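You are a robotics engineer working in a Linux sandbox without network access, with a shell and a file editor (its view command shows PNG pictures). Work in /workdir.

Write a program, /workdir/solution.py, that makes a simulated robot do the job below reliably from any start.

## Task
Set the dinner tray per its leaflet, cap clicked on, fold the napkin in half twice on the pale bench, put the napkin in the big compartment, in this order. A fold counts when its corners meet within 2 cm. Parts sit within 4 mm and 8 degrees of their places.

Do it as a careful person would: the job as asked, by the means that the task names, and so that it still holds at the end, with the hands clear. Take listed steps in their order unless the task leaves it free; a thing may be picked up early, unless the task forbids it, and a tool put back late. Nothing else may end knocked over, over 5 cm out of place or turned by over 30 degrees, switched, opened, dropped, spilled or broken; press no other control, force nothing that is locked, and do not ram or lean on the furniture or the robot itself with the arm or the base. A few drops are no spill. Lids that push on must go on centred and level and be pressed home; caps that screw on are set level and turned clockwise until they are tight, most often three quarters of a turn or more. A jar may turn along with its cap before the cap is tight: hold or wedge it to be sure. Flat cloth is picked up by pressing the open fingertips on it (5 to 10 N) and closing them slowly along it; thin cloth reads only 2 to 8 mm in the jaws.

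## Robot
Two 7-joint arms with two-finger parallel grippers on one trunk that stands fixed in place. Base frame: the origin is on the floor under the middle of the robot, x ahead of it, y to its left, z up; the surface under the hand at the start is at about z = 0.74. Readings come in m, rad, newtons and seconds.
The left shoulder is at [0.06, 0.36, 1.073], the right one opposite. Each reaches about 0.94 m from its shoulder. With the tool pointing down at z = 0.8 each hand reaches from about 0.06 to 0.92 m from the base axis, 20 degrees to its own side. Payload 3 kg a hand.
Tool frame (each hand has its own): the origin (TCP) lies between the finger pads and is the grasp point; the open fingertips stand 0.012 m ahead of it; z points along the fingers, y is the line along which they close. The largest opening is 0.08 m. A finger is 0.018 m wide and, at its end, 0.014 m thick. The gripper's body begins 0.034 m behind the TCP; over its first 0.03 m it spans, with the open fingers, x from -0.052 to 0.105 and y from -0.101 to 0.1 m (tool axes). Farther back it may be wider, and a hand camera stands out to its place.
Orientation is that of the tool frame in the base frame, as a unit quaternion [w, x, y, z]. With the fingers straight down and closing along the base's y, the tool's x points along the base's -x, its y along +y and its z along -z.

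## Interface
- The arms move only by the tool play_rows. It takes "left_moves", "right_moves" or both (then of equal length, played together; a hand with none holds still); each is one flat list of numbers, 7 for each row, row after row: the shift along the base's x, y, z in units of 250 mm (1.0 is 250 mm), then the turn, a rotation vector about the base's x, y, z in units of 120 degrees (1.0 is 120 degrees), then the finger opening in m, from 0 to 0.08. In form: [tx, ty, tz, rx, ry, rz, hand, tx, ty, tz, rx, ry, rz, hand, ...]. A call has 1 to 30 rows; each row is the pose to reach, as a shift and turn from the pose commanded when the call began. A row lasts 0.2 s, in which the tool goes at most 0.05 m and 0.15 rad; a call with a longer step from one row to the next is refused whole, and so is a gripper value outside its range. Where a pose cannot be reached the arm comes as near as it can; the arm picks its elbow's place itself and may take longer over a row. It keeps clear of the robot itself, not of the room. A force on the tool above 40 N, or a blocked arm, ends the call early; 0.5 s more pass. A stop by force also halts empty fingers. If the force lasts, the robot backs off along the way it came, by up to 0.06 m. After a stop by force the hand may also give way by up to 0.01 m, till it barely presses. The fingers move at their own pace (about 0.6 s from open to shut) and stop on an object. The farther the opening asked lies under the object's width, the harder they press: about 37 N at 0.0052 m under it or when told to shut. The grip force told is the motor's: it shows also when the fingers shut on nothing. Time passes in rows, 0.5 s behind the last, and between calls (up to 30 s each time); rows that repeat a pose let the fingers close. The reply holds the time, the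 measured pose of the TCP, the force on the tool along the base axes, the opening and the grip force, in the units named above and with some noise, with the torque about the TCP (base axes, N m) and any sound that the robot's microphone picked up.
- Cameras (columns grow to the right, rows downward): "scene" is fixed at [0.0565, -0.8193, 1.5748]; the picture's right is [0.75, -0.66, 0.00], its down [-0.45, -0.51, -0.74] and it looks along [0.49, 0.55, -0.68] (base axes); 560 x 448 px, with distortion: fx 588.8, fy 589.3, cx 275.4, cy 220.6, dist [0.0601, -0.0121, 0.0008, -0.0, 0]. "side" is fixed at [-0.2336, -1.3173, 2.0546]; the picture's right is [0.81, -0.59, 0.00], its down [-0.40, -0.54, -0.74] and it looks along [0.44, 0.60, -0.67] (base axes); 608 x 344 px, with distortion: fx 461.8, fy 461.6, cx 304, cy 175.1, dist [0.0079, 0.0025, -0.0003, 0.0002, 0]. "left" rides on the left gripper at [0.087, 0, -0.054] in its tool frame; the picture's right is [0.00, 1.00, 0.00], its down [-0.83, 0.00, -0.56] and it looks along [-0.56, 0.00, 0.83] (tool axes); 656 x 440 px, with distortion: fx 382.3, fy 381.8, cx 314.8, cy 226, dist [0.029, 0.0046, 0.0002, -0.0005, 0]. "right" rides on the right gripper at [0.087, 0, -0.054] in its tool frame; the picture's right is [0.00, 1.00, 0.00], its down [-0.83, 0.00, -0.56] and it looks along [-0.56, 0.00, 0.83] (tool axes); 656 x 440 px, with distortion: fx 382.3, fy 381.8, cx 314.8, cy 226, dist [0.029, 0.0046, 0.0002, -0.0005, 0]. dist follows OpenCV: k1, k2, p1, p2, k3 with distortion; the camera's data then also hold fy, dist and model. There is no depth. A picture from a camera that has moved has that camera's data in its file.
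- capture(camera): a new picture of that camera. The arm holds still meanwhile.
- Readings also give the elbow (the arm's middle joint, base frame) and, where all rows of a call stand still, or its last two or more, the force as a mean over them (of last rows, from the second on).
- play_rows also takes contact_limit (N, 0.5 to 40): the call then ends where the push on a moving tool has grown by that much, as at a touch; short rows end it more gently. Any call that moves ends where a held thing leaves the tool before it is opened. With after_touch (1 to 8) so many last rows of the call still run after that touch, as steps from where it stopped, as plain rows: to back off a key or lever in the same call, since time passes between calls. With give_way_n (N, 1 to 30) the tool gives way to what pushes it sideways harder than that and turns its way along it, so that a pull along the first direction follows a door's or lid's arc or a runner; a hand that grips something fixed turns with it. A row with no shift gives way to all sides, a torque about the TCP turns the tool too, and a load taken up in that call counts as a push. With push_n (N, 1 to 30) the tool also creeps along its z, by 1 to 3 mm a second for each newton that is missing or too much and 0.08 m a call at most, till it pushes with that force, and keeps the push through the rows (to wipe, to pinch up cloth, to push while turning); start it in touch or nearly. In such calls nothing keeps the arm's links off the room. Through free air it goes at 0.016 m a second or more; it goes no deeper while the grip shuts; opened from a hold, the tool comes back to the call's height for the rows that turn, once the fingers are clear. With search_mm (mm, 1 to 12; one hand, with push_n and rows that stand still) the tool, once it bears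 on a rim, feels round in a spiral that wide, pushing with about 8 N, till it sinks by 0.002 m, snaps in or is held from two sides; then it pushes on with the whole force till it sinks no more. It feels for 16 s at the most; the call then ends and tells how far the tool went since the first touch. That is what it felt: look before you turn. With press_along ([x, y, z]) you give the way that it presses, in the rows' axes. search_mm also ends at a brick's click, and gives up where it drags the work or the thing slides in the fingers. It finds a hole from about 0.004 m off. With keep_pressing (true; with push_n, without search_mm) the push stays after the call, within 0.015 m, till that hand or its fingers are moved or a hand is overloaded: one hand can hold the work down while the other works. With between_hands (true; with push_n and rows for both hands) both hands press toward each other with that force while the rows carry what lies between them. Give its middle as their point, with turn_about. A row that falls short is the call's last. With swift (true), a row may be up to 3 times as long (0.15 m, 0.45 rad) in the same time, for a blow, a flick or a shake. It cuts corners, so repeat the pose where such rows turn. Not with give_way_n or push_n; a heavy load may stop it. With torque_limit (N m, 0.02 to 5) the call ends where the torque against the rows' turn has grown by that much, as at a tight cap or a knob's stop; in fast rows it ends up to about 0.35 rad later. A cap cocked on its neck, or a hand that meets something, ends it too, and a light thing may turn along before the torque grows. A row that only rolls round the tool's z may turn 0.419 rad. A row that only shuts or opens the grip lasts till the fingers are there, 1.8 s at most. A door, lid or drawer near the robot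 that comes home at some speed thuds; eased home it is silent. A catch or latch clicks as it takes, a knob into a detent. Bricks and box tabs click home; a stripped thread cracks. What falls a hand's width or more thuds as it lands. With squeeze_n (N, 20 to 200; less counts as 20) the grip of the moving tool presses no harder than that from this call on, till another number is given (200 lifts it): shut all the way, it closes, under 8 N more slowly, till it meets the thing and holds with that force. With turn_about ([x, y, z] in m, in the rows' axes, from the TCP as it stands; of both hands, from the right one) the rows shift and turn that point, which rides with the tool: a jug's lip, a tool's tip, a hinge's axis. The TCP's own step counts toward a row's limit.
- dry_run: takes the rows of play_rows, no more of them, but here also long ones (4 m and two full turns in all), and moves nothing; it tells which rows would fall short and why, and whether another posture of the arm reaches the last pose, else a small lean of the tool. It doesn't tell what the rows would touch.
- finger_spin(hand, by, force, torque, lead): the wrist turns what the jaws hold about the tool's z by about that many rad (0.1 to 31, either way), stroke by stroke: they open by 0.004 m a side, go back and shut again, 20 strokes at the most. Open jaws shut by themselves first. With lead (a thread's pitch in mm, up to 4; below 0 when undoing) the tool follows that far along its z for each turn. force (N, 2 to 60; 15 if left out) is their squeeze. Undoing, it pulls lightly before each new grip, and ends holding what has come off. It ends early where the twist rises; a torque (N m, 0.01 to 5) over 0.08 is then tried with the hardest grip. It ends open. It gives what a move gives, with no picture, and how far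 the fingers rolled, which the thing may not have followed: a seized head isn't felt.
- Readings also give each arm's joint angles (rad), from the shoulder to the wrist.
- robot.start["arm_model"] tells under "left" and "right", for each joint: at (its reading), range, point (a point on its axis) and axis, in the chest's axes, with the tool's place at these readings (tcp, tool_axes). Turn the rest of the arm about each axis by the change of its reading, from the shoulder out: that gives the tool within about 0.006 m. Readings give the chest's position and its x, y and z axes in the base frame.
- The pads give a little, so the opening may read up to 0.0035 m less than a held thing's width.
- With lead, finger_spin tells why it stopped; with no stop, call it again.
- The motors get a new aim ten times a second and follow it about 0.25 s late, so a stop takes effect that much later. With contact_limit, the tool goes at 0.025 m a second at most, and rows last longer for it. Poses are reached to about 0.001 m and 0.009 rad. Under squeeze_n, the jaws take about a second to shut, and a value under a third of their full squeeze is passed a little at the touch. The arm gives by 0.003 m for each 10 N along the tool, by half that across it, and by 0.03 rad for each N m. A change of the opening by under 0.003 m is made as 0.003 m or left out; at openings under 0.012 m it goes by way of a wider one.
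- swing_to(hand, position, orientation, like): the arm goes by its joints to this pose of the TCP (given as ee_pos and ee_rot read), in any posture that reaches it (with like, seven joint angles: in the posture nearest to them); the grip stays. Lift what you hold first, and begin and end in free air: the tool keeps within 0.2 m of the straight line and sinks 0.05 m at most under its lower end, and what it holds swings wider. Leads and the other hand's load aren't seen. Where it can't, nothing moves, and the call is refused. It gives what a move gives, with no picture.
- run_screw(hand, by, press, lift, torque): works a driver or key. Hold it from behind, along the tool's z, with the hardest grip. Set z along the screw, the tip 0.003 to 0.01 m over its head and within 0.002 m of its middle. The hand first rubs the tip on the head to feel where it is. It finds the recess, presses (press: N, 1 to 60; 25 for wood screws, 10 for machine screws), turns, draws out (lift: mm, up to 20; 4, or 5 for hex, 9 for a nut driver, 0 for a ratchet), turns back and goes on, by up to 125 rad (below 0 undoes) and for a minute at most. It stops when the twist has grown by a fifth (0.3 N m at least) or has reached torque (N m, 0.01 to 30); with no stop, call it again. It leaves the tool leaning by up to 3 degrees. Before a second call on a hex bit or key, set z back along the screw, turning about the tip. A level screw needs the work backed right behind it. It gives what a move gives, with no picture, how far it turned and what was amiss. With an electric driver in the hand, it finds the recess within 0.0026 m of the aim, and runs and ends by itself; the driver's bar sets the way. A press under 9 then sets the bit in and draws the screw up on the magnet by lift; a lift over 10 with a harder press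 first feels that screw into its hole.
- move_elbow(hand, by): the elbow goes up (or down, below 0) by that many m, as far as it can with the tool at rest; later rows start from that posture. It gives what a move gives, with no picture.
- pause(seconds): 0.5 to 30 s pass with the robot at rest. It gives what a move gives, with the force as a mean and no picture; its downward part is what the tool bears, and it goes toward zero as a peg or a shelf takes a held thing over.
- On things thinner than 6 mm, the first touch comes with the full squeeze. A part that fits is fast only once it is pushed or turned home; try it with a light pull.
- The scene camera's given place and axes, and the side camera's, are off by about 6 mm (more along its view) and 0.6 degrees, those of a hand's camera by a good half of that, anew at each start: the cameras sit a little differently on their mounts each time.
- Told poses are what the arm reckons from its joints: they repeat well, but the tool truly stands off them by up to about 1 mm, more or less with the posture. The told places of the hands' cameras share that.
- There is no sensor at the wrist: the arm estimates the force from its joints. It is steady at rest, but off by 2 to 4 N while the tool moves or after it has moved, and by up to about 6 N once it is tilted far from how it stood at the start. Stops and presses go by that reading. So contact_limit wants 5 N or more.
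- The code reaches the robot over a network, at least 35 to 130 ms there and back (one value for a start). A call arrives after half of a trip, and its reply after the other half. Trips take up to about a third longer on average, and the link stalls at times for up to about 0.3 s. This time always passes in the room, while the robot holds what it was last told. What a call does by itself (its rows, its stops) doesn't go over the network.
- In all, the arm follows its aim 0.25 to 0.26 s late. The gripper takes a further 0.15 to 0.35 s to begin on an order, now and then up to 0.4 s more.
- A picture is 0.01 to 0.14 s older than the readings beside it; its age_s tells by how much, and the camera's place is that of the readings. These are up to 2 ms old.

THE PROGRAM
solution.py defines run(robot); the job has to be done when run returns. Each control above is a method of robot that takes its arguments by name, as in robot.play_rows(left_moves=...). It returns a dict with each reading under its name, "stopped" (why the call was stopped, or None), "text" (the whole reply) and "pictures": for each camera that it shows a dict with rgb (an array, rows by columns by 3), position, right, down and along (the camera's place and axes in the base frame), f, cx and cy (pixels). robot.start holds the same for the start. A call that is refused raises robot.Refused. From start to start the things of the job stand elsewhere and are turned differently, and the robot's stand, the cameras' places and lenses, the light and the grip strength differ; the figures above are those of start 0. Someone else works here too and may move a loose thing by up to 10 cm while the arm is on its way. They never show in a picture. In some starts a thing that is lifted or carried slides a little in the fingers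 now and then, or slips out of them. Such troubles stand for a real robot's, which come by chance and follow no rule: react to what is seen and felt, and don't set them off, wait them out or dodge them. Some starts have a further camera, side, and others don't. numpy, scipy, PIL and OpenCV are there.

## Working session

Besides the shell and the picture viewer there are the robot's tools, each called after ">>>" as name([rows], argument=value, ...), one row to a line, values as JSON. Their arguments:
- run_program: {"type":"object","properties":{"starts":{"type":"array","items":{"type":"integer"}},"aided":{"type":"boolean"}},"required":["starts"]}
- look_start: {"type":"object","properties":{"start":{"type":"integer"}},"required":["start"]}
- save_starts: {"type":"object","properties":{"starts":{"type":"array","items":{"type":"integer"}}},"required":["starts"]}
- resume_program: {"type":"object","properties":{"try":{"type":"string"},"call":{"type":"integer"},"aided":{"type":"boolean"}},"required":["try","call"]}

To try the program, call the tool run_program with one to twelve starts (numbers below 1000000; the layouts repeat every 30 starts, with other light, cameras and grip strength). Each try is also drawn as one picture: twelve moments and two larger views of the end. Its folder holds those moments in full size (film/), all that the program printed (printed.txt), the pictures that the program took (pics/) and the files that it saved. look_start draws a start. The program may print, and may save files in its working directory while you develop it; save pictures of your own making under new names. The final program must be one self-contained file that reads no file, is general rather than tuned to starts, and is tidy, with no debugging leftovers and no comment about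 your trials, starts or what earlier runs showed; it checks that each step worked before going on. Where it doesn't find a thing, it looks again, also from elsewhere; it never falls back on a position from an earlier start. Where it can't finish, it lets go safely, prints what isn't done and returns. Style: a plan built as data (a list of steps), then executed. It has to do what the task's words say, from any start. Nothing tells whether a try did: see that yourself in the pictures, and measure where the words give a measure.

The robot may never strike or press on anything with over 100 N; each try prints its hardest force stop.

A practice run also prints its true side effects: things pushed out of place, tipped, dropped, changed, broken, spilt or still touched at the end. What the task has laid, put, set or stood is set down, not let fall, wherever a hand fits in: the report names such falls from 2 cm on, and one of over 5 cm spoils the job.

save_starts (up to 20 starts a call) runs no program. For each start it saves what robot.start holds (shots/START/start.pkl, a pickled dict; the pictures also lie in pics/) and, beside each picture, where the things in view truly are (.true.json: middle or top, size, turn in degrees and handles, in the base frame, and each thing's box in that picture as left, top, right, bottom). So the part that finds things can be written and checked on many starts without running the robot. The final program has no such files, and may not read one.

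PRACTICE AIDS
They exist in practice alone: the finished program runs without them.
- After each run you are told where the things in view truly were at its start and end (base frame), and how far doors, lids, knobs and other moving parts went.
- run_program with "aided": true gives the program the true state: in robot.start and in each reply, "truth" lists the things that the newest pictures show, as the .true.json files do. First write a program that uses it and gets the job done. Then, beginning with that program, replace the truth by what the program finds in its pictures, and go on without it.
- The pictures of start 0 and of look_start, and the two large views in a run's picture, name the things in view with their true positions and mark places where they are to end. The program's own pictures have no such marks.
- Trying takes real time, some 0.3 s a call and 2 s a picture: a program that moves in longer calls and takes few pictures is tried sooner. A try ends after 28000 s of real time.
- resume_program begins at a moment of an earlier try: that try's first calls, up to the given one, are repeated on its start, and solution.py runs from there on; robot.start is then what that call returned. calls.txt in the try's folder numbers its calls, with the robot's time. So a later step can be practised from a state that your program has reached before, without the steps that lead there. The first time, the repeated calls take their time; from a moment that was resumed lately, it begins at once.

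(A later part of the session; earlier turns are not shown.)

```bash
cd /workdir && cat dev/pipe.py; echo ------; cat dev/ce.py; echo ------; cat dev/cf.py; echo -----; cat dev/cw.py
```

```text
from ce import *
class P(W):
    rec=[]
    def cap(s,c,tag='',keep=True):
        C=super().cap(c,tag); r=s.robot.last
        if keep and c in HANDS: s.rec.append((tag,c,s.robot.pic['pictures'][c],s.robot.truth,{k:v for k,v in r.items() if k.startswith(('left','right'))}))
        return C
    def save(s): pickle.dump(s.rec,open('rec.pkl','wb'))
def limits(L):
    t=[t for t in L.robot.start['truth'] if 'dinner tray leaflet' in t['name']]
    t=L.robot.thing('dinner tray leaflet') or (t[0] if t else None)
    if t is None: return 0.71
    a=D(t['yaw']); u=heading(a); n=np.array([-u[1],u[0]]); n*=np.sign(n[0]); c=np.array(t['centre'][:2])-0.0965*n
    return min(c[0]+u[0]*s for s in (-0.21,0.21))
def spreadP(L,xl,y,dx):
    A=L.A
    A.follow({'left':[look_pose([0.66+dx,0.24+dx],0.32,D(-45),D(25))+(0.08,)],'right':[([0.5,-0.15,0.95],down(D(45)),0.04)]})
    C=L.cap('left','heap')
    A.move('left',[0.55,0.55,1.05],down(D(-45)))
    c1=C[1,:2]+0.014
    L.grab({'right':(c1,down(D(45)))},0.04)
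    end=c1+(0.035,-0.145)
    A.follow({'right':[(A.pos('right')+[0,0,0.012],),(at(end,0.775),),(at(end,0.76),)]},speed=0.12)
    L.unpinch(['right'],0.04)
    A.follow({'right':[([0.5,-0.15,0.95],)],'left':[look_pose([0.65+dx,0.19+dx],0.38,D(-45),D(25))+(0.08,)]})
    C=L.cap('left','drawn')
    def spot(i,j,sg):
        u=unit(C[j,:2]-C[i,:2]); n=sg*np.array([-u[1],u[0]])
        return C[i,:2]+0.014*(u+n),down(math.atan2(*(u+n)[::-1]))
    L.grab({'left':spot(0,1,1),'right':spot(1,0,-1)},0.04)
    mid=(T(A,'left')+T(A,'right'))/2; d=T(A,'left')-T(A,'right'); a0=math.atan2(d[1],d[0]); w0=np.linalg.norm(d); print('w0',w0)
    Q=lambda x,y,z,a=D(90),w=0.268,yl=-45,yr=45: duo([x+dx,y,z],a,w,yl,yr)
    x0=min(0.63,xl-dx-0.05)
    L.go(Q(mid[0]-dx,mid[1],0.79,a0,w0),Q(mid[0]-dx,mid[1],0.91,a0),Q(0.56,0.12,1.07,(a0+D(90))/2),Q(0.5,-0.05,1.07),Q(0.5,y,1.07),Q(x0,y,1.06),speed=0.15)
    L.held()
    L.go(Q(x0,y,1.025),Q(0.50,y,0.90),Q(0.43,y,0.825,yr=0),Q(0.375,y,0.80,yr=0),Q(0.365,y,0.765,yr=0),Q(0.35,y,0.747,yr=5),speed=0.1)
    L.go(*[{h:v+(g,) for h,v in Q(0.35-g/5,y,0.747,yr=5).items()} for g in (0.014,0.022,0.03,0.04,0.04)],Q(0.345,y,0.775,yr=0),Q(0.37,y,0.81,yr=0),Q(0.42,y,0.88,yr=0),speed=0.1)
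    return L.top('laid',(0.49+dx,y),0.39)
def fold1P(L,C,xm,y0,op=0.045,side=0.014,push=14,bias=0.003):
    A=L.A
    far=np.argsort(-C[:,0])[:2]; near=[3-i for i in far]
    pf=C[far,:2].mean(0); pn=C[near,:2].mean(0); e=unit(pf-pn); a=math.atan2(-e[1],-e[0])%(2*math.pi); u=np.array([-e[1],e[0]])
    pf=pf-side*e+bias*u; pn=pn+(side+0.004)*e+bias*u; m=(pf+pn)/2; w=np.linalg.norm(pf-pn); print('w1',w,pn,pf)
    Q=lambda x,y,z,a=D(180),w=w: duo([x,y,z],a,w,-90,-90)
    L.go({'left':tp([0.42,0.05,0.92],down(0))+(op,),'right':tp([0.58,-0.3,0.92],down(0))+(op,)},Q(*m,0.82,a),Q(*m,0.765,a))
    L.go(Q(*m,0.746,a),speed=0.06); shut(L,HANDS,op,push,0.008)
    w2=min(w+0.006,0.292)
    L.go(Q(*m,0.80,a),Q(m[0],m[1]+0.04,0.915,a,w2),speed=0.1)
    h=0.16-op/2; S=lambda t,z: Q(xm,y0-t,z,w=w2)
    L.go(S(0,0.74+h+0.03),speed=0.1); L.held()
    L.go(S(0.005,0.74+h+0.005),S(h+0.015,0.765),S(h+0.03,0.75),speed=0.08)
    L.go({k:(None,None,0.025) for k in HANDS},S(h+0.03+op/2,0.755),S(h+0.03+op/2,0.85),speed=0.08)
    return L.top('fold1',(xm+0.01,y0-0.1),0.38)
def fold2P(L,C,x0,y,ahead=0.02,op=0.05,zr=0.751,ll=0,lr=-15):
    A=L.A
    far,free=scoopE2(L,C)
    d=T(A,'left')-T(A,'right'); a=math.atan2(d[1],d[0]); w=np.linalg.norm(d[:2]); m=(T(A,'left')+T(A,'right'))/2
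    Q=lambda x,y,z,a=D(90),pl=-14,pr=-14: duo([x,y,z],a,w,-90,90,pl,pr)
    L.go(Q(*m[:2],0.77,a,ll,lr),Q(0.52,y,0.88),Q(0.51,y,1.05),Q(x0,y,1.05),speed=0.12)
    L.held(); L.cap('right','hang2r'); C=L.cap('left','hang2')
    L.go(Q(x0,y,1.025),Q(x0-0.05,y,0.995),Q(x0-0.19,y,0.895),Q(x0-0.135,y,0.89),Q(x0-0.105,y,0.862),speed=0.1)
    L.cap('right','before2r'); C=L.cap('left','before2'); rel(L,C,'left',far)
    off=C[far,1].mean()-T(A,'left')[1]
    goal=lambda C: C[free,:2].mean(0)+[-ahead,-off-w/2]
    t=goal(C)
    L.go(Q(t[0]-0.06,t[1],0.855),Q(t[0]-0.022,t[1],0.805),speed=0.08); L.cap('right','mid2r'); C=L.cap('left','mid2')
    t=goal(C)
    L.go(Q(t[0]-0.004,t[1],0.77),speed=0.08); L.cap('right','low2r'); C=L.cap('left','low2')
    t=goal(C)
    L.go(Q(*t,zr),speed=0.06)
    L.cap('left','down2'); print('tips',T(A,'left'),T(A,'right'))
    unscoop2(L,{h:(1,0) for h in HANDS},op,zr,1)
    L.cap('left','open2'); L.cap('right','open2r')
    L.go({'left':tp([0.45,0.15,1.0],down(D(-90)))})
    A.move('right',*look_pose((x0-0.09,y),0.28,D(0)),0.08)
    return L.cap('right','fold2')
def transferP(L,C,dx,bite=0.06,tilt=(0.8,2.2),zc=0.785,zr=0.7555):
    A=L.A; h='right'; O=L.O; op=bite+0.012
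    p,q=sorted(O[np.argsort(O[:,1])[:2],:2],key=lambda p:p[0]); u=unit(q-p); n=np.array([u[1],-u[0]]); a=math.atan2(u[1],u[0])
    e=q; n=unit(n+u); a+=D(45); print('w3',e,np.linalg.norm(e-[0.06,-0.36]),O[:,:2].tolist())
    A.move(h,at(e-0.03*n,0.84),down(a),op)
    scoop(L,{h:(e,n,a,0)},op,bite,12,tilt)
    A.follow({h:[tp(at(T(A,h),zc),down(a))]},speed=0.05); C=L.cap(h,'up4')
    d=np.array([dx,dx,0])
    path=[tp(at(p,zc)+d,down(D(yw))) for p,yw in zip(((0.585,-0.34),(0.57,-0.48),(0.565,-0.515)),[25,0,10])]+[tp(at((0.612,-0.565),0.775)+d,down(D(45))),tp(at((0.612,-0.565),zr)+d,down(D(45)))]
    A.follow({h:path},speed=0.08); L.cap(h,'dragged')
    unscoop2(L,{h:unit([1,-1])},0.05,zr)
    A.move(h,*look_pose((0.576+dx,-0.525+dx),0.3,D(90)),0.08)
    return L.cap(h,'end')
------
from cw import *
def unscoop2(L,dirs,op,z,anchor=1.0,step=0.008,push=None):
    A=L.A; t={h:T(A,h)[:2] for h in dirs}; R={h:A.rot(h) for h in dirs}
    gs=np.r_[np.arange(0.014,op,step),op,op]
    S=lambda h,s,zz: tp(at(t[h]+np.array(dirs[h])*s,zz),R[h])
    A.follow({h:[S(h,anchor*g/2,z)+(g,) for g in gs]+[S(h,anchor*op/2,z+0.05)] for h in dirs},speed=0.06)
def scoopE2(L,C,bite=0.042,side=0.012,ll=0,lr=-15,tilt=(1.3,3.0)):
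    A=L.A; O=L.O; op=bite+0.012
    far=np.argsort(-C[:,0])[:2]; free=[i for i in range(4) if i not in far]
    n=unit(C[far,:2].mean(0)-C[free,:2].mean(0)); u=np.array([-n[1],n[0]]); a=math.atan2(u[1],u[0])
    el=n*max(C[far,:2]@n)+u*(min(C[far,:2]@u)-side)
    k=O[np.argmax(O[:,0]-O[:,1]),:2]; er=n*(k@n)+u*(k@u+side+0.002)
    sp={'left':(el,n,a-D(180),ll),'right':(er,n,a,lr)}; print('w2',el,er)
    m=(el+er)/2-0.02*n
    L.go({h:v+(op,) for h,v in duo(at(m,0.90),a,0.3,-90,90,ll,lr).items()},duo(at(m,0.82),a,0.15,-90,90,ll,lr))
    scoop(L,sp,op,bite,12,tilt); C=L.cap('left'); rel(L,C,'left',far); L.cap('right')
    return far,free
def foldE2(L,far,free,x0=0.63,ll=0,lr=-15,y=-0.15,ahead=0.005,anchor=-1,op=0.05,zr=0.751):
    A=L.A
    d=T(A,'left')-T(A,'right'); a=math.atan2(d[1],d[0]); w=np.linalg.norm(d[:2]); m=(T(A,'left')+T(A,'right'))/2
    Q=lambda x,y,z,a=D(90),pl=-14,pr=-14: duo([x,y,z],a,w,-90,90,pl,pr)
    L.go(Q(*m[:2],0.77,a,ll,lr),Q(0.52,y,0.88),Q(0.51,y,1.05),Q(x0,y,1.05),speed=0.12)
    L.held(); C=L.cap('scene','hang2')
    L.go(Q(x0,y,1.025),Q(x0-0.05,y,0.995),Q(x0-0.19,y,0.895),Q(x0-0.135,y,0.89),speed=0.1)
    L.cap('right'); C=L.cap('left','before2'); rel(L,C,'left',far)
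    off=C[far,1].mean()-T(A,'left')[1]
    goal=lambda C: C[free,:2].mean(0)+[-ahead,-off-w/2]
    t=goal(C)
    L.go(Q(t[0]-0.06,t[1],0.855),Q(t[0]-0.022,t[1],0.805),speed=0.08); C=L.cap('left','mid2')
    t=goal(C)
    L.go(Q(t[0]-0.004,t[1],0.77),speed=0.08); C=L.cap('left','low2')
    t=goal(C)
    L.go(Q(*t,zr),speed=0.06)
    L.cap('left','down2'); L.cap('right'); print('tips',T(A,'left'),T(A,'right'))
    unscoop2(L,{h:(1,0) for h in HANDS},op,zr,anchor)
    L.cap('left')
    L.go({'left':tp([0.45,0.15,1.0],down(D(-90)))})
    A.move('right',*look_pose((x0-0.08,y),0.28,D(0)),0.08)
    return L.cap('right','fold2')
def transferE(L,C,bite=0.04,tilt=(2.5,5),along=0.07,end=(0.585,-0.575),zc=0.768):
    A=L.A; h='right'; O=L.O; op=bite+0.015
    p,q=sorted(O[np.argsort(O[:,1])[:2],:2],key=lambda p:p[0]); u=unit(q-p); n=np.array([u[1],-u[0]]); a=math.atan2(u[1],u[0])
    e=q-along*u; print('w3',e,np.linalg.norm(e-[0.06,-0.36]))
    A.move(h,at(e,0.84),down(a),op)
    scoop(L,{h:(e,n,a,0)},op,bite,12,tilt); C=L.cap(h,'scooped4')
    A.follow({h:[tp(at(T(A,h),zc),down(a))]},speed=0.05); C=L.cap(h,'up4')
    A.follow({h:[tp(at((end[0],-0.36),zc),down(0)),tp(at(end,zc),down(0)),tp(at(end,0.7555),down(0))]},speed=0.08); L.cap(h,'dragged'); L.cap('scene')
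    unscoop2(L,{h:(0,-1)},bite+0.005,0.7555)
    A.move(h,*look_pose((0.576,-0.525),0.3,D(90)),0.08)
    return L.cap(h,'end')
def gaps(L,tag,cam='right'): return L.cap(cam,tag)
def transferF(L,C,bite=0.05,tilt=(0,0),along=0.075,end=(0.58,-0.575),zc=0.785,diag=False,push=12,hold=False,zr=0.7555,slack=0.012):
    A=L.A; h='right'; O=L.O; op=min(0.08,bite+slack)
    p,q=sorted(O[np.argsort(O[:,1])[:2],:2],key=lambda p:p[0]); u=unit(q-p); n=np.array([u[1],-u[0]]); a=math.atan2(u[1],u[0])
    e=q-along*u
    if diag: e=q; n=unit(n+u); a+=D(45)
    print('w3',e,np.linalg.norm(e-[0.06,-0.36]),O[:,:2].tolist())
    A.move(h,at(e,0.84),down(a),op)
    scoop(L,{h:(e,n,a,0)},op,bite,push,tilt); C=L.cap(h,'scooped4'); L.cap('scene')
    A.follow({h:[tp(at(T(A,h),zc),down(a))]},speed=0.05); C=L.cap(h,'up4')
    if diag:
        path=[tp(at(p,zc),down(D(yw))) for p,yw in zip(((0.59,-0.34),(0.57,-0.48),(0.565,-0.51)),[25,0,10])]+[tp(at((0.615,-0.56),0.775),down(D(45))),tp(at((0.615,-0.56),zr),down(D(45)))]; n=unit([1,-1])
    else:
        path=[tp(at((end[0],-0.30),zc),down(0)),tp(at((end[0],-0.46),zc),down(0)),tp(at(end,0.77),down(0)),tp(at(end,zr),down(0))]; n=(0,-1)
    A.follow({h:path},speed=0.08); L.cap(h,'dragged')
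    unscoop2(L,{h:n},min(bite+0.005,0.05),zr)
    A.move(h,*look_pose((0.576,-0.525),0.3,D(90)),0.08)
    return L.cap(h,'end')
------
from pipe import *
def stroke(L,h,p,d,yaw=0,z=0.7395,op=0.0,pitch=0):
    A=L.A; R=down(D(yaw),D(pitch)); p=np.array(p[:2]); d=np.array(d)
    A.follow({h:[tp(at(p,0.80),R)+(op,),tp(at(p,0.755),R)]})
    why=A.follow({h:[tp(at(p,z),R),tp(at(p,z),R),tp(at(p+d,z),R),tp(at(p+d,z),R)]},speed=0.04); f=A.force(h)
    A.follow({h:[tp(at(p+d,0.80),R)]},speed=0.1); print('GRIP stroke',why,f)
def classic(L,C,far,free,zr=0.755,ahead=0.02,pitch=0,anchor=1,op=0.06,step=0.008,xc=None,lift=(0,0.05)):
    A=L.A
    d=T(A,'left')-T(A,'right'); a=math.atan2(d[1],d[0]); w=np.linalg.norm(d[:2]); m=(T(A,'left')+T(A,'right'))/2; y=m[1]
    def Q(x,z,p=0,pl=-14,pr=-14,a=D(90),g=None):
        q=duo([x,y,z],a,w,-90,90,pl,pr); r=Rotation.from_rotvec([0,-D(p),0])
        return {h:tp(v[0]+v[1].apply([0,0,TIP]),r*v[1])+(g,) for h,v in q.items()}
    x=C[free,0].mean()
    if xc:
        L.go(Q(m[0],0.77,0,0,-15,a),Q(m[0],0.82),Q(xc+0.02,0.885),speed=0.08); C=L.cap('left','dragged'); x=C[free,0].mean()
        L.go(Q(x+0.12,0.87),Q(x+0.075,0.835,pitch/2),speed=0.08)
    else: L.go(Q(m[0],0.77,0,0,-15,a),Q(m[0]-0.04,0.81),Q(x+0.16,0.85),Q(x+0.085,0.825,pitch/2),speed=0.08)
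    C=L.cap('left','mid2'); y+=C[free,1].mean()-C[far,1].mean(); x=C[free,0].mean()+ahead
    L.go(Q(x+0.015,max(zr,0.785),pitch),Q(x,zr,pitch),speed=0.06); L.cap('left','down2')
    gs=np.r_[np.arange(0.014,op,step),op,op]
    L.go(*[Q(x+anchor*g/2*math.cos(D(pitch)),zr+abs(g/2*math.sin(D(pitch))),pitch,g=g) for g in gs],speed=0.25); L.cap('left','open2')
    x+=anchor*op/2
    L.go(Q(x+lift[0],zr+lift[1],pitch),Q(x+lift[0],zr+0.1),speed=0.1); L.cap('left','up2')
    L.go({'left':tp([0.45,0.15,1.0],down(D(-90)))})
    A.move('right',*look_pose((x+0.05,y),0.28,D(0)),0.08)
    return L.cap('right','fold2')
def classic2(L,C,far,free,zr=0.775,ahead=0.036,op=0.05,xc=0.65,zw=0.751,pat=0.745,y=None):
    A=L.A
    d=T(A,'left')-T(A,'right'); a=math.atan2(d[1],d[0]); w=np.linalg.norm(d[:2]); m=(T(A,'left')+T(A,'right'))/2; y=y or m[1]
    Q=lambda x,z,g=None,pl=-14,pr=-14,a=D(90): {h:v+(g,) for h,v in duo([x,y,z],a,w,-90,90,pl,pr).items()}
    L.go(Q(m[0],0.77,None,0,-15,a),Q(m[0],0.82),Q(xc+0.015,0.895),speed=0.08); C=L.cap('left','dragged'); x=C[free,0].mean()
    L.go(Q(x+0.135,0.875),Q(x+0.085,0.835),speed=0.08)
    C=L.cap('left','mid2'); y+=C[free,1].mean()-C[far,1].mean(); x=C[free,0].mean()
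    L.go(Q(x+ahead+0.015,0.795),Q(x+ahead,zr),speed=0.06); L.cap('left','down2')
    L.go(*[Q(x+ahead,zr,op)]*4,speed=0.25); L.cap('left','open2')
    L.go(Q(x+ahead+0.02,zr+0.02),Q(x+0.06,zr+0.02,0),Q(x+0.06,zr,0),Q(x+0.06,zw),Q(x+0.012,zw),Q(x+0.012,pat),Q(x+0.012,pat),speed=0.06)
    print('GRIP',[A.force(h) for h in HANDS])
    L.go(Q(x+0.012,0.83,0.05),speed=0.1); L.cap('left','up2')
    L.go({'left':tp([0.45,0.15,1.0],down(D(-90)))})
    A.move('right',*look_pose((x+0.05,y),0.28,D(0)),0.08)
    return L.cap('right','fold2')
def transferK(L,C,mode='diag',bite=0.055,tilt=(1,2.5),op=0.06,inset=0.022,zc=0.785,zr=0.765,end=(0.625,-0.575),along=0.03):
    A=L.A; h='right'; O=L.O
    p,K=sorted(O[np.argsort(O[:,1])[:2],:2],key=lambda p:p[0]); u=unit(K-p); n=np.array([u[1],-u[0]]); a=math.atan2(u[1],u[0]); dg=unit(n+u)
    print('T K',K,np.linalg.norm(K-[0.06,-0.36]))
    if mode=='diag':
        op=bite+0.012; yaw=45; A.move(h,at(K-0.03*dg,0.84),down(a+D(yaw)),op); scoop(L,{h:(K,dg,a+D(yaw),0)},op,bite,12,tilt)
    elif mode=='edge':
        op=bite+0.012; yaw=0; A.move(h,at(K-0.03*dg,0.84),down(a),op); scoop(L,{h:(K-along*u,n,a,0)},op,bite,12,tilt)
    else:
        yaw=-45; R=down(a+D(yaw)); g=K-inset*(n+u)
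        A.follow({h:[tp(at(g,0.84),R)+(op,),tp(at(g,0.765),R)]}); A.follow({h:[tp(at(g,0.749),R)]},speed=0.06); shut(L,[h],op,11)
    L.cap(h,'held4'); g=T(A,h)[:2]; off=K-g; print('T off',off)
    e=np.array([0.576+0.08,-0.525-0.08])-off
    A.follow({h:[tp(at(g,zc),down(a+D(yaw)))]},speed=0.05); C=L.cap(h,'up4')
    path=[tp(at(p,zc),down(D(yaw+yw))) for p,yw in zip(((0.575,-0.34),(0.57,-0.48),e+(-0.055,0.035)),[-20,-40,-30])]+[tp(at(e,0.775),down(D(yaw))),tp(at(e,zr),down(D(yaw)))]
    A.follow({h:path},speed=0.08); L.cap(h,'dragged4')
    unscoop2(L,{h:{'diag':unit([1,-1]),'edge':(0,-1),'across':(0,0)}[mode]},op,zr)
    A.move(h,*look_pose((0.576,-0.525),0.3,D(90)),0.08)
    return L.cap(h,'end')
-----
from cl import *
class Abort(Exception): pass
def T(A,h): return tip(A,h)
DN=[0,0,-1]
class W(Lab):
    def go(s,*seq,**k):
        why=super().go(*seq,**k)
        if why: raise Abort(why)
    def grab(s,spots,op,push=11,need=0.0016,tries=2,top=0.7415):
        A=s.A
        A.follow({h:[tp(at(xy,0.80),R)+(op,),tp(at(xy,0.765),R)] for h,(xy,R) in spots.items()})
        todo=dict(spots)
        for k in range(tries):
            A.follow({h:[tp(at(xy,top+0.004),R)] for h,(xy,R) in todo.items()},speed=0.06)
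            A.follow({h:[(None,None,op)]*5 for h in todo},push_n=push,press_along=DN)
            f0=[A.force(h)[2] for h in todo]
            why=A.follow({h:[(None,None,0)]*2 for h in todo},push_n=push,press_along=DN)
            f1=[A.force(h)[2] for h in todo]
            A.follow({h:[(A.pos(h)+[0,0,0.010],)] for h in todo},speed=0.06)
            print('GRIP',why,f0,f1,[(h,A.opening(h),A.state[h+'_grasp_force']) for h in todo])
< truncated lines 241-408 >
...ight':Q(*m,0.748,a)['right']},speed=0.06); shut(L,['right'],op,push,step)
        L.go({'right':(A.pos('right')+[0,0,stagger[0]],)},speed=0.06); L.cap('left','half')
        L.go({'left':Q(*m,0.748,a)['left']},speed=0.06); shut(L,['left'],op,stagger[1],step)
    else:
        L.go(Q(*m,0.748,a),speed=0.06); shut(L,HANDS,op,push,step)
    L.cap('left','pinched2')
    L.go(Q(*m,0.80,a),Q(m[0]-0.03,m[1],0.895,a),speed=0.1)
    lay(L,Q,(0.41,-0.2),(1,0),0.16,op,'2')
    L.go(Q(0.5,-0.1,1.0,D(90),0.5))
    return L.top('fold2',(0.48,-0.22),0.3)
def strip_spots(L,C,side=0.013,along=0.0):
    O=L.O
    far=np.argsort(-C[:,0])[:2]; near=[i for i in range(4) if i not in far]
    pl=C[:,:2].mean(0); e=unit(C[far,:2].mean(0)-C[near,:2].mean(0)); u=np.array([-e[1],e[0]]); a=math.atan2(u[1],u[0])
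    width=(pl-O[np.argsort(O[:,1])[:2],:2].mean(0))@u
    pl=pl+along*e
    pr=pl-(width-side)*u; pl=pl-(side+0.003)*u
    return (pl+pr)/2,a,np.linalg.norm(pl-pr)
def pshut(L,poses,op,depth,step=0.004,floor=0.7435,reverse=False):
    """position-controlled press and shut in one call; poses: z -> {hand:(p,R)}"""
    A=L.A; lo=poses(floor-depth); mid=poses(floor+0.001)
    gs=np.r_[np.arange(op-step,0.0119,-step),0,0] if not reverse else np.r_[np.arange(0.014,op,step),op]
    why=A.follow({h:[mid[h],lo[h],lo[h],lo[h]]+[lo[h]+(g,) for g in gs] for h in lo},speed=0.05)
    print('GRIP',why and why[:30],[(h,float(A.force(h)[2]),A.opening(h),A.state[h+'_grasp_force'],float(round(T(A,h)[2],4))) for h in lo])
    return why
def lay2(L,Q,p0,d,half,op,tag,drag=0.03,release=True):
    A=L.A; h=half-op/2; S=lambda t,z: Q(*(np.array(p0)+t*np.array(d)),z)
    L.go(S(0,0.74+h+0.03),speed=0.1); L.held(); L.cap('scene','hang'+tag)
    L.go(S(0.005,0.74+h+0.005),S(h+drag-0.015,0.765),S(h+drag,0.75),speed=0.08)
    L.cap('right','down'+tag)
    if release: L.go({h:(None,None,0.025) for h in HANDS},S(h+drag+op/2,0.755),S(h+drag+op/2,0.85),speed=0.08)
def foldC1(L,C,op=0.05,side=0.014,push=12,x0=0.385):
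    A=L.A
    far=np.argsort(-C[:,0])[:2]; near=[3-i for i in far]
    pf=C[far,:2].mean(0); pn=C[near,:2].mean(0); e=unit(pf-pn); a=math.atan2(-e[1],-e[0])%(2*math.pi)
    pf=pf-side*e; pn=pn+(side+0.004)*e; m=(pf+pn)/2; w=np.linalg.norm(pf-pn); print('w1',w,pn,pf)
    Q=lambda x,y,z,a=D(180),w=w: duo([x,y,z],a,w,-90,-90)
    L.go({'left':tp([0.42,0.05,0.92],down(0))+(op,),'right':tp([0.58,-0.3,0.92],down(0))+(op,)},Q(*m,0.82,a),Q(*m,0.765,a))
    L.go(Q(*m,0.746,a),speed=0.06); shut(L,HANDS,op,push,0.008)
    w2=min(w+0.006,0.292)
    L.go(Q(*m,0.80,a),Q(*m,0.915,a,w2),speed=0.1)
    L.go(*[Q(m[0]+(x0-m[0])*t,-0.215,0.915,a+(D(90)-a)*t,w2) for t in (0.25,0.5,0.75,1)],speed=0.12)
    lay2(L,lambda x,y,z:Q(x,y,z,D(90),w2),(x0,-0.215),(1,0),0.16,op,'1')
    return L.top('fold1',(0.49,-0.215),0.36)
def foldC2(L,C,op=0.07,side=0.013,push=12,step=0.004,lean=-12,y0=-0.10,dx=0.0,release=True):
    A=L.A; O=L.O
    lf=np.argsort(-C[:,1])[:2]; rt=[i for i in range(4) if i not in lf]
    pl=C[:,:2].mean(0); e=unit(C[rt,:2].mean(0)-C[lf,:2].mean(0)); u=np.array([e[1],-e[0]]); a=math.atan2(u[1],u[0])%(2*math.pi)
    width=(pl-O[np.argsort(-O[:,0])[:2],:2].mean(0))@u
    pr=pl-(width-side)*u; pl=pl-(side+0.003)*u; m=(pl+pr)/2; w=np.linalg.norm(pl-pr); print('w2',w,pl,pr,a)
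    Q=lambda x,y,z,a=D(180),w=w: duo([x,y,z],a,w,-90,90,lean,lean)
    L.go({'right':tp([0.55,-0.3,0.93],down(D(90)))+(op,),'left':tp([0.42,0.1,0.95],down(0))+(op,)},Q(*m,0.9,a,0.22))
    L.go(Q(*m,0.82,a),Q(*m,0.765,a))
    L.go(Q(*m,0.748,a),speed=0.06); shut(L,HANDS,op,push,step)
    L.cap('left','pinched2'); L.cap('right')
    L.go(Q(*m,0.80,a),Q(m[0],m[1]+0.04,0.895,a),speed=0.1)
    lay2(L,Q,(m[0]+dx,y0),(0,-1),0.16,op,'2',release=release)
    if release:
        L.go({'left':tp([0.4,0.1,1.0],down(0))})
        A.move('right',[0.55,-0.3,0.95],down(D(90)))
        return L.top('fold2',(0.49,-0.2),0.3)
def pinchC2(L,C,op=0.07,side=0.013,push=12,step=0.004,lean=-12):
    A=L.A; O=L.O
    lf=np.argsort(-C[:,1])[:2]; rt=[i for i in range(4) if i not in lf]
    pl=C[:,:2].mean(0); e=unit(C[rt,:2].mean(0)-C[lf,:2].mean(0)); u=np.array([e[1],-e[0]]); a=math.atan2(u[1],u[0])%(2*math.pi)
    width=(pl-O[np.argsort(-O[:,0])[:2],:2].mean(0))@u
    pr=pl-(width-side)*u; pl=pl-(side+0.003)*u; m=(pl+pr)/2; w=np.linalg.norm(pl-pr); print('w2',w,pl,pr,a)
    Q=lambda x,y,z,a=D(180),w=w: duo([x,y,z],a,w,-90,90,lean,lean)
    L.go({'right':tp([0.55,-0.3,0.93],down(D(90)))+(op,),'left':tp([0.42,0.1,0.95],down(0))+(op,)},Q(*m,0.85,a-D(20),0.22))
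    L.go(Q(*m,0.80,a),Q(*m,0.765,a))
    L.go(Q(*m,0.748,a),speed=0.06); shut(L,HANDS,op,push,step)
    L.cap('left','pinched2')
def layC2(L,op=0.07,lean=-12,x0=0.44,y=-0.225):
    A=L.A; d=T(A,'left')-T(A,'right'); a=math.atan2(d[1],d[0])%(2*math.pi); w=np.linalg.norm(d); m=(T(A,'left')+T(A,'right'))/2
    Q=lambda x,y,z,a=D(90),p=lean: duo([x,y,z],a,w,-90,90,p,p)
    L.go(Q(*m[:2],0.79,a),Q(*m[:2],0.85,a-D(12),-15),Q(*m[:2],0.895,a-D(35),-18),Q((m[0]+x0)/2,y,0.90,D(115),-18),Q(x0,y,0.895,p=-15),speed=0.1,turn_speed=0.4)
    lay2(L,lambda x,y,z:Q(x,y,z,p=-15),(x0,y),(1,0),0.16,op,'2',release=False)
def pinchV(L,C,op=0.07,sl=0.016,sr=0.013,push=12,step=0.004,lean=-12,leanl=None,stagger=None,lead=0,opl=None):
    A=L.A; O=L.O; leanl=leanl or lean; opl=opl or op
    lf=np.argsort(-C[:,1])[:2]; rt=[i for i in range(4) if i not in lf]
    pl=C[:,:2].mean(0); e=unit(C[rt,:2].mean(0)-C[lf,:2].mean(0)); u=np.array([e[1],-e[0]]); a=math.atan2(u[1],u[0])%(2*math.pi)
    width=(pl-O[np.argsort(-O[:,0])[:2],:2].mean(0))@u
    pr=pl-(width-sr)*u; pl=pl-sl*u; m=(pl+pr)/2; w=np.linalg.norm(pl-pr); print('w2',w,pl,pr,a)
    Q=lambda x,y,z,a=a,w=w: duo([x,y,z],a,w,-90,90,leanl,lean)
    L.go({'right':tp([0.55,-0.3,0.93],down(D(90)))+(op,),'left':tp([0.42,0.1,0.95],down(0))+(opl,)},Q(*m,0.85,a-D(20),0.22),Q(*m,0.80),Q(*m,0.775))
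    L.cap('left','hover')
    if stagger:
        L.go({'right':Q(*m,0.748)['right']},speed=0.06); shut(L,['right'],op,12,step)
        L.go({'right':(A.pos('right')+[0,0,stagger],)},speed=0.06); L.cap('left','half')
        L.go({'left':Q(*m,0.748)['left']},speed=0.06); shut(L,['left'],opl,push,step)
    else:
        L.go(Q(*m,0.748),speed=0.06)
        gs=list(np.r_[np.arange(op-step,0.0119,-step),0,0])
        why=A.follow({'left':[(None,None,g) for g in [op]*(6+lead)+gs],'right':[(None,None,g) for g in [op]*6+gs+[0]*lead]},push_n=push,press_along=DN)
        print('GRIP',why,[(A.force(h)[2],A.opening(h),A.state[h+'_grasp_force']) for h in HANDS])
    L.cap('left','pinched2')
def release2(L):
    A=L.A
    L.go({h:(None,None,0.02) for h in HANDS},{h:(A.pos(h)+[0,0,0.06],) for h in HANDS},speed=0.08)
    return L.cap('left','released')
def tilted(yaw,n,tilt,lean=0):
    return Rotation.from_rotvec(np.cross(UP,at(n,0))*D(tilt))*down(yaw,D(lean))
def scoop(L,spots,op=0.04,bite=0.028,push=10,anchor=1.0,step=0.004):
    """spots: hand -> (edge point, outward n, R)"""
    A=L.A
    P={h:np.array(e)+(op/2-bite)*np.array(n) for h,(e,n,R) in spots.items()}
    A.follow({h:[tp(at(P[h],0.79),R)+(op,),tp(at(P[h],0.765),R)] for h,(e,n,R) in spots.items()})
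    A.follow({h:[tp(at(P[h],0.7465),R)] for h,(e,n,R) in spots.items()},speed=0.06)
    gs=np.r_[[op]*6,np.arange(op-step,0.0119,-step),0.006,0,0,0]
    why=A.follow({h:[(A.pos(h)-anchor*at(n,0)*(op-max(g,0.003))/2,None,g) for g in gs] for h,(e,n,R) in spots.items()},push_n=push,press_along=DN)
    print('GRIP',why and why[:60],[(h,A.force(h)[2],A.opening(h),A.state[h+'_grasp_force'],T(A,h).round(4)) for h in spots])
def rel(L,C,h,idx): print('T rel',[((C[i]-T(L.A,h))*1000).round().astype(int).tolist() for i in idx],L.A.opening(h))
def wipe(L,dirs,bite,gap=0.016,z=0.7465):
    """open a little and push the ridge over outward"""
    A=L.A
    A.follow({h:[(None,None,gap),(None,None,gap+0.008)] for h in dirs})
    A.follow({h:[tp(at(T(A,h)[:2]+np.array(n)*bite*0.5,z+0.004),A.rot(h)),tp(at(T(A,h)[:2]+np.array(n)*(bite+0.01),z+0.006),A.rot(h)),tp(at(T(A,h)[:2]+np.array(n)*(bite+0.01),z+0.06),A.rot(h))] for h,n in dirs.items()},speed=0.05)
def unscoop(L,dirs,op,z=0.7455,stroke=0.0,step=0.008):
    A=L.A; t={h:T(A,h)[:2] for h in dirs}; R={h:A.rot(h) for h in dirs}
    gs=np.r_[np.arange(0.014,op,step),op,op]
    S=lambda h,s,zz: tp(at(t[h]+np.array(dirs[h])*s,zz),R[h])
    A.follow({h:[S(h,g/2,z)+(g,) for g in gs]+([S(h,op/2+stroke,z+0.002)] if stroke else [])+[S(h,op/2+stroke,z+0.05)] for h in dirs},speed=0.06)
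def foldD1(L,C,op=0.045,side=0.014,push=14,xm=0.46,y0=-0.265):
    A=L.A
    far=np.argsort(-C[:,0])[:2]; near=[3-i for i in far]
    pf=C[far,:2].mean(0); pn=C[near,:2].mean(0); e=unit(pf-pn); a=math.atan2(-e[1],-e[0])%(2*math.pi)
    pf=pf-side*e; pn=pn+(side+0.004)*e; m=(pf+pn)/2; w=np.linalg.norm(pf-pn); print('w1',w,pn,pf)
    Q=lambda x,y,z,a=D(180),w=w: duo([x,y,z],a,w,-90,-90)
    L.go({'left':tp([0.42,0.05,0.92],down(0))+(op,),'right':tp([0.58,-0.3,0.92],down(0))+(op,)},Q(*m,0.82,a),Q(*m,0.765,a))
    L.go(Q(*m,0.746,a),speed=0.06); shut(L,HANDS,op,push,0.008)
    w2=min(w+0.006,0.292)
    L.go(Q(*m,0.80,a),Q(m[0],m[1]-0.02,0.915,a,w2),speed=0.1)
    lay2(L,lambda x,y,z:Q(x,y,z,w=w2),(xm,y0),(0,1),0.16,op,'1')
    return L.top('fold1',(0.48,-0.18),0.36)
def foldD2(L,C,bite=0.042,side=0.012,x0=0.60,ll=-15,lr=0,y=-0.19,ahead=0.030):
    A=L.A; O=L.O; op=bite+0.012
    far=np.argsort(-C[:,0])[:2]; free=[i for i in range(4) if i not in far]
    n=unit(C[far,:2].mean(0)-C[free,:2].mean(0)); u=np.array([-n[1],n[0]]); a=math.atan2(u[1],u[0])
    er=n*max(C[far,:2]@n)+u*(max(C[far,:2]@u)+side)
    k=O[np.argmax(O[:,0]+O[:,1]),:2]; el=n*(k@n)+u*(k@u-side-0.002)
    sp={'left':(el,n,tilted(a-D(180),n,1,ll)),'right':(er,n,tilted(a,n,1,lr))}; print('w2',el,er)
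    m=(el+er)/2-0.02*n
    L.go({h:v+(op,) for h,v in duo(at(m,0.90),a,0.3,-90,90,ll,lr).items()},duo(at(m,0.82),a,0.15,-90,90,ll,lr))
    scoop(L,sp,op,bite,12); C=L.cap('right','scooped'); rel(L,C,'right',far)
    d=T(A,'left')-T(A,'right'); a=math.atan2(d[1],d[0]); w=np.linalg.norm(d[:2]); m=(T(A,'left')+T(A,'right'))/2
    Q=lambda x,y,z,a=D(90),pl=-14,pr=-14: duo([x,y,z],a,w,-90,90,pl,pr)
    L.go(Q(*m[:2],0.77,a,ll,lr),Q(0.52,y,0.88),Q(0.51,y,1.05),Q(x0,y,1.05),speed=0.12)
    L.held(); C=L.cap('scene','hang2')
    L.go(Q(x0,y,1.025),Q(x0-0.19,y,0.855),speed=0.1)
    L.go(Q(x0-0.17,y,0.87),Q(x0-0.11,y,0.815),speed=0.1)
    L.cap('left'); C=L.cap('right','before2'); rel(L,C,'right',far)
    off=C[far,1].mean()-T(A,'right')[1]
    t=C[free,:2].mean(0)+[-ahead,-off+w/2]
    L.go(Q(t[0]-0.02,t[1],0.765),Q(*t,0.751),speed=0.08)
    L.cap('right','down2'); print('tips',T(A,'left'),T(A,'right'))
    unscoop(L,{h:(1,0) for h in HANDS},bite+0.02,0.751)
    L.cap('right','open2')
    L.go({'left':tp([0.45,0.15,1.0],down(D(-90)))})
    A.move('right',*look_pose((0.52,-0.2),0.28,D(45)),0.08)
    return L.cap('right','fold2')
def transfer(L,C,bite=0.05,tilt=2.2,path=((0.59,-0.34),(0.575,-0.50),(0.58,-0.54),(0.635,-0.585))):
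    A=L.A; h='right'; n=unit([1,-1]); u=np.array([n[1],-n[0]]); op=bite+0.012
    e=n*max(C[:,:2]@n)+u*np.mean(C[:,:2]@u)
    A.move(h,at(e,0.84),down(D(45)),op)
    scoop(L,{h:(e,n,tilted(D(45),n,tilt))},op,bite,12); C=L.cap(h,'scooped4'); rel(L,C,h,range(4))
    A.follow({h:[tp(at(T(A,h),0.768),down(D(45)))]},speed=0.05); C=L.cap(h,'up4'); rel(L,C,h,range(4))
    yaws=[25,0,10,45]
    for p,yw in zip(path,yaws):
        A.follow({h:[tp(at(p,0.768),down(D(yw)))]},speed=0.08); L.cap('scene','drag')
    A.follow({h:[tp(at(path[-1],0.7555),down(D(45)))]},speed=0.05)
    unscoop(L,{h:n},bite+0.015,0.7555)
    A.move(h,*look_pose((0.576,-0.525),0.3,D(90)),0.08)
    return L.cap(h,'end')
def scoop(L,spots,op=0.054,bite=0.042,push=12,tilt=(1.3,3.0),step=0.004):
    """spots: hand -> (edge point, outward n, yaw, lean)"""
    A=L.A
    P={h:np.array(s[0])+(op/2-bite)*np.array(s[1]) for h,s in spots.items()}
    R=lambda h,t: tilted(spots[h][2],spots[h][1],t,spots[h][3])
    A.follow({h:[tp(at(P[h],0.79),R(h,tilt[0]))+(op,),tp(at(P[h],0.765),R(h,tilt[0]))] for h in spots})
    A.follow({h:[tp(at(P[h],0.7465),R(h,tilt[0]))] for h in spots},speed=0.06)
    gs=np.r_[[op]*6,np.arange(op-step,0.0119,-step),0.006,0,0,0]
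    why=A.follow({h:[tp(at(P[h]-np.array(s[1])*(op-max(g,0.003))/2,0.7465),R(h,np.interp(g,[0.012,op],tilt[::-1])))+(g,) for g in gs] for h,s in spots.items()},push_n=push,press_along=DN)
    print('GRIP',why and why[:60],[(h,A.force(h)[2],A.opening(h),A.state[h+'_grasp_force'],T(A,h).round(4)) for h in spots])
def foldD2(L,C,bite=0.042,side=0.012,x0=0.60,ll=-15,lr=0,y=-0.19,ahead=0.030,tilt=(1.3,3.0),back=0.135):
    A=L.A; O=L.O; op=bite+0.012
    far=np.argsort(-C[:,0])[:2]; free=[i for i in range(4) if i not in far]
    n=unit(C[far,:2].mean(0)-C[free,:2].mean(0)); u=np.array([-n[1],n[0]]); a=math.atan2(u[1],u[0])
    er=n*max(C[far,:2]@n)+u*(max(C[far,:2]@u)+side)
    k=O[np.argmax(O[:,0]+O[:,1]),:2]; el=n*(k@n)+u*(k@u-side-0.002)
    sp={'left':(el,n,a-D(180),ll),'right':(er,n,a,lr)}; print('w2',el,er)
    m=(el+er)/2-0.02*n
    L.go({h:v+(op,) for h,v in duo(at(m,0.90),a,0.3,-90,90,ll,lr).items()},duo(at(m,0.82),a,0.15,-90,90,ll,lr))
    scoop(L,sp,op,bite,12,tilt); C=L.cap('right'); rel(L,C,'right',far)
    d=T(A,'left')-T(A,'right'); a=math.atan2(d[1],d[0]); w=np.linalg.norm(d[:2]); m=(T(A,'left')+T(A,'right'))/2
    Q=lambda x,y,z,a=D(90),pl=-14,pr=-14: duo([x,y,z],a,w,-90,90,pl,pr)
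    L.go(Q(*m[:2],0.77,a,ll,lr),Q(0.52,y,0.88),Q(0.51,y,1.05),Q(x0,y,1.05),speed=0.12)
    L.held(); C=L.cap('scene','hang2')
    L.go(Q(x0,y,1.025),Q(x0-0.05,y,0.995),Q(x0-0.19,y,0.885),Q(x0-back,y,0.88),speed=0.1)
    L.cap('left'); C=L.cap('right','before2'); rel(L,C,'right',far)
    off=C[far,1].mean()-T(A,'right')[1]
    t=C[free,:2].mean(0)+[-ahead,-off+w/2]
    L.go(Q(t[0]-0.035,t[1],0.805),speed=0.08); C=L.cap('right','mid2')
    t=C[free,:2].mean(0)+[-ahead,-off+w/2]
    L.go(Q(t[0]-0.008,t[1],0.765),Q(*t,0.751),speed=0.08)
    L.cap('right','down2'); print('tips',T(A,'left'),T(A,'right'))
    unscoop(L,{h:(1,0) for h in HANDS},bite+0.02,0.751)
    L.cap('right')
    L.go({'left':tp([0.45,0.15,1.0],down(D(-90)))})
    A.move('right',*look_pose((0.52,-0.2),0.28,D(45)),0.08)
    return L.cap('right','fold2')
def transfer(L,C,bite=0.045,tilt=(2.2,5),path=((0.59,-0.34),(0.57,-0.48),(0.565,-0.51),(0.615,-0.56))):
    A=L.A; h='right'; n=unit([1,-1]); u=np.array([n[1],-n[0]]); op=bite+0.012
    e=n*max(C[:,:2]@n)+u*np.mean(C[:,:2]@u)
    A.move(h,at(e,0.84),down(D(45)),op)
    scoop(L,{h:(e,n,D(45),0)},op,bite,12,tilt); C=L.cap(h); rel(L,C,h,range(4))
    A.follow({h:[tp(at(T(A,h),0.768),down(D(45)))]},speed=0.05); C=L.cap(h); rel(L,C,h,range(4))
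    A.follow({h:[tp(at(p,0.768),down(D(yw))) for p,yw in zip(path,[25,0,10,45])]+[tp(at(path[-1],0.7555),down(D(45)))]},speed=0.08); L.cap(h,'dragged')
    unscoop(L,{h:n},bite+0.005,0.7555)
    A.move(h,*look_pose((0.576,-0.525),0.3,D(90)),0.08)
    return L.cap(h,'end')
```

```bash
cd /workdir && cat dev/harness.py dev/t2.py; cat tools/recs.py tools/rec.py tools/log.sh; ls /tmp/*.pkl /tmp/*.py; ls dev
```

```text
# ================= dev harness
import sys,pickle,time,os,traceback
sys.path.insert(0,'/workdir/dev')
from dbg import Spy, quiet, start_no
REC=[]; SPY=[None]
def truth(name):
    return [t for t in SPY[0].truth or [] if t['name']==name]
_look=Job.look
def _rec_look(self,hand,waypoint=None,tag=None):
    v=_look(self,hand,waypoint); r=SPY[0]; f=sys._getframe(1)
    tag=tag or f.f_code.co_name
    pic=dict(r.pic['pictures'][hand]); pic['rgb']=cv2.imencode('.png',np.asarray(pic['rgb']))[1]
    REC.append((tag,hand,pic,r.pic.get('truth'),dict({k:v for k,v in r.last.items() if k.startswith(('left','right'))},call=r.n,mount=self.mount[hand],cast=self.cast[hand])))
    print('LOOK',len(REC)-1,tag,hand)
    v.truth=r.pic.get('truth'); v.index=len(REC)-1
    return v
Job.look=_rec_look
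def harness(body):
    def run(robot):
        quiet(); SPY[0]=Spy(robot)
        try: body(SPY[0])
        except Exception: print(traceback.format_exc())
        finally: pickle.dump(REC,open('rec.pkl','wb'))
    return run
def preset(n):
    """marks the first n seats as done after the survey"""
    s0=globals()['survey']
    def s(job):
        job.tray=None
        s0(job)
        for st in PLAN[1:1+n]: job.offsets[st.result]=np.zeros(2); job.done.add(st.result); job.loose[st.result.part]=[]
    globals()['survey']=s
def note_truth(tag,part,pose,score=None):
    ts=[t for t in SPY[0].truth or [] if part.name in t['name'] and (part is not CUP or 'lid' not in t['name'])]
    if not ts: print('T',tag,part.name,pose,score); return
    t=min(ts,key=lambda t:norm(pose[:3]-t['centre'])); print('T',tag,part.name,'err',((pose[:3]-t['centre'])*1000).round(1),'tilt',round(pose[3],1),t['tilt'],'yaw',round(pose[4]),score and round(score,2))
def spy(name,after):
    f=globals()[name]
    def g(*a,**k):
        r=f(*a,**k); after(r,*a,**k); return r
    globals()[name]=g
spy('measure',lambda r,job,part,*a: note_truth('measure',part,r) if r is not None else print('T measure none',part.name))
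spy('find_lying',lambda r,*a: print('T   lying',[(p.round(3),round(float(s),2)) for p,s in r]))
spy('find_part',lambda r,view,part,m,tilt: sys._getframe(2).f_code.co_name!='parts_in' and print('T   close',tilt,[(round(p[3]),round(float(s),2)) for p,s in r[:3]]))
spy('parts_in',lambda r,job,view,part,tilt: print('T found',part.name,tilt,[round(float(s),2) for _,s in r]) if tilt and part is not STICK or not r or r[-1][1]<.6 else 0)
spy('survey',lambda r,job: print('T survey',job.tray,job.prep,job.leaflet,job.edge,job.mount['right']))
_attempt=attempt
def attempt(job,action,step):
    print('STEP',step.what,action.__name__); _attempt(job,action,step)
    if action is step.check: print('T offsets',{s.part.name:(o*1000).round(1).tolist() for s,o in job.offsets.items()},job.tray)
run=harness(run)
import pickle,cv2,numpy as np,glob,re
def load(run):
    rec=pickle.load(open(f'/workdir/runs/{run}/rec.pkl','rb'))
    for x in rec:
        if np.asarray(x[2]['rgb']).ndim<3 or np.asarray(x[2]['rgb']).shape[-1]!=3: x[2]['rgb']=cv2.imdecode(x[2]['rgb'],1)
    return rec
def runs(*pre): return sorted(d.split('/')[-1] for p in pre for d in glob.glob(f'/workdir/runs/{p}*') if glob.glob(d+'/rec.pkl'))
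def source(upto='e'):
    return ''.join(open(f).read() for f in sorted(glob.glob('/workdir/src/[a-z]_*.py')) if f.split('/')[-1][0]<=upto)
import sys,pickle,glob,cv2,numpy as np,re
sys.path.insert(0,'/workdir/tools'); sys.path.insert(0,'/workdir/dev'); from montage import montage
# rec.py cols scale tagregex runs...
cols,scale,rx=int(sys.argv[1]),float(sys.argv[2]),sys.argv[3]
ims=[];labs=[]
for r in sys.argv[4:]:
    try: rec=__import__('recs').load(r)
    except Exception as e: print(r,e); continue
    for i,x in enumerate(rec):
        if re.fullmatch(rx,x[0]) or re.fullmatch(rx,str(i)):
            im=np.asarray(x[2]['rgb'])[...,::-1].astype(float); ims.append(np.clip(im*235/np.percentile(im,99),0,255).astype(np.uint8)); labs.append(r.replace('start','s')+f' {i} '+x[0])
montage(ims,'/workdir/view/out.png',cols,scale,labs)
#!/bin/bash
sed 's/stops so far.*//; s/ rt=[0-9.]*//; s/play_rows //; s/{} //' /workdir/runs/$1/log.txt | grep -v " capture " | cut -c1-${2:-260}
/tmp/cal.pkl
/tmp/cal.py
/tmp/cal2.py
/tmp/chk.py
/tmp/close.pkl
/tmp/col.py
/tmp/crops.py
/tmp/findp.py
/tmp/finds.py
/tmp/fitp.py
/tmp/fl.py
/tmp/fl2.py
/tmp/fl3.py
/tmp/fl4.py
/tmp/fm.py
/tmp/held.py
/tmp/lf.py
/tmp/pre.py
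/tmp/prof.py
/tmp/r1.pkl
/tmp/r2.pkl
/tmp/rep.py
/tmp/st.py
/tmp/sticks.pkl
/tmp/tilt.py
/tmp/top.py
/tmp/v.py
__pycache__
base.py
ce.py
cf.py
cl.py
cw.py
dbg.py
harness.py
kin.py
mounts.pkl
pipe.py
t1.py
t2.py
```

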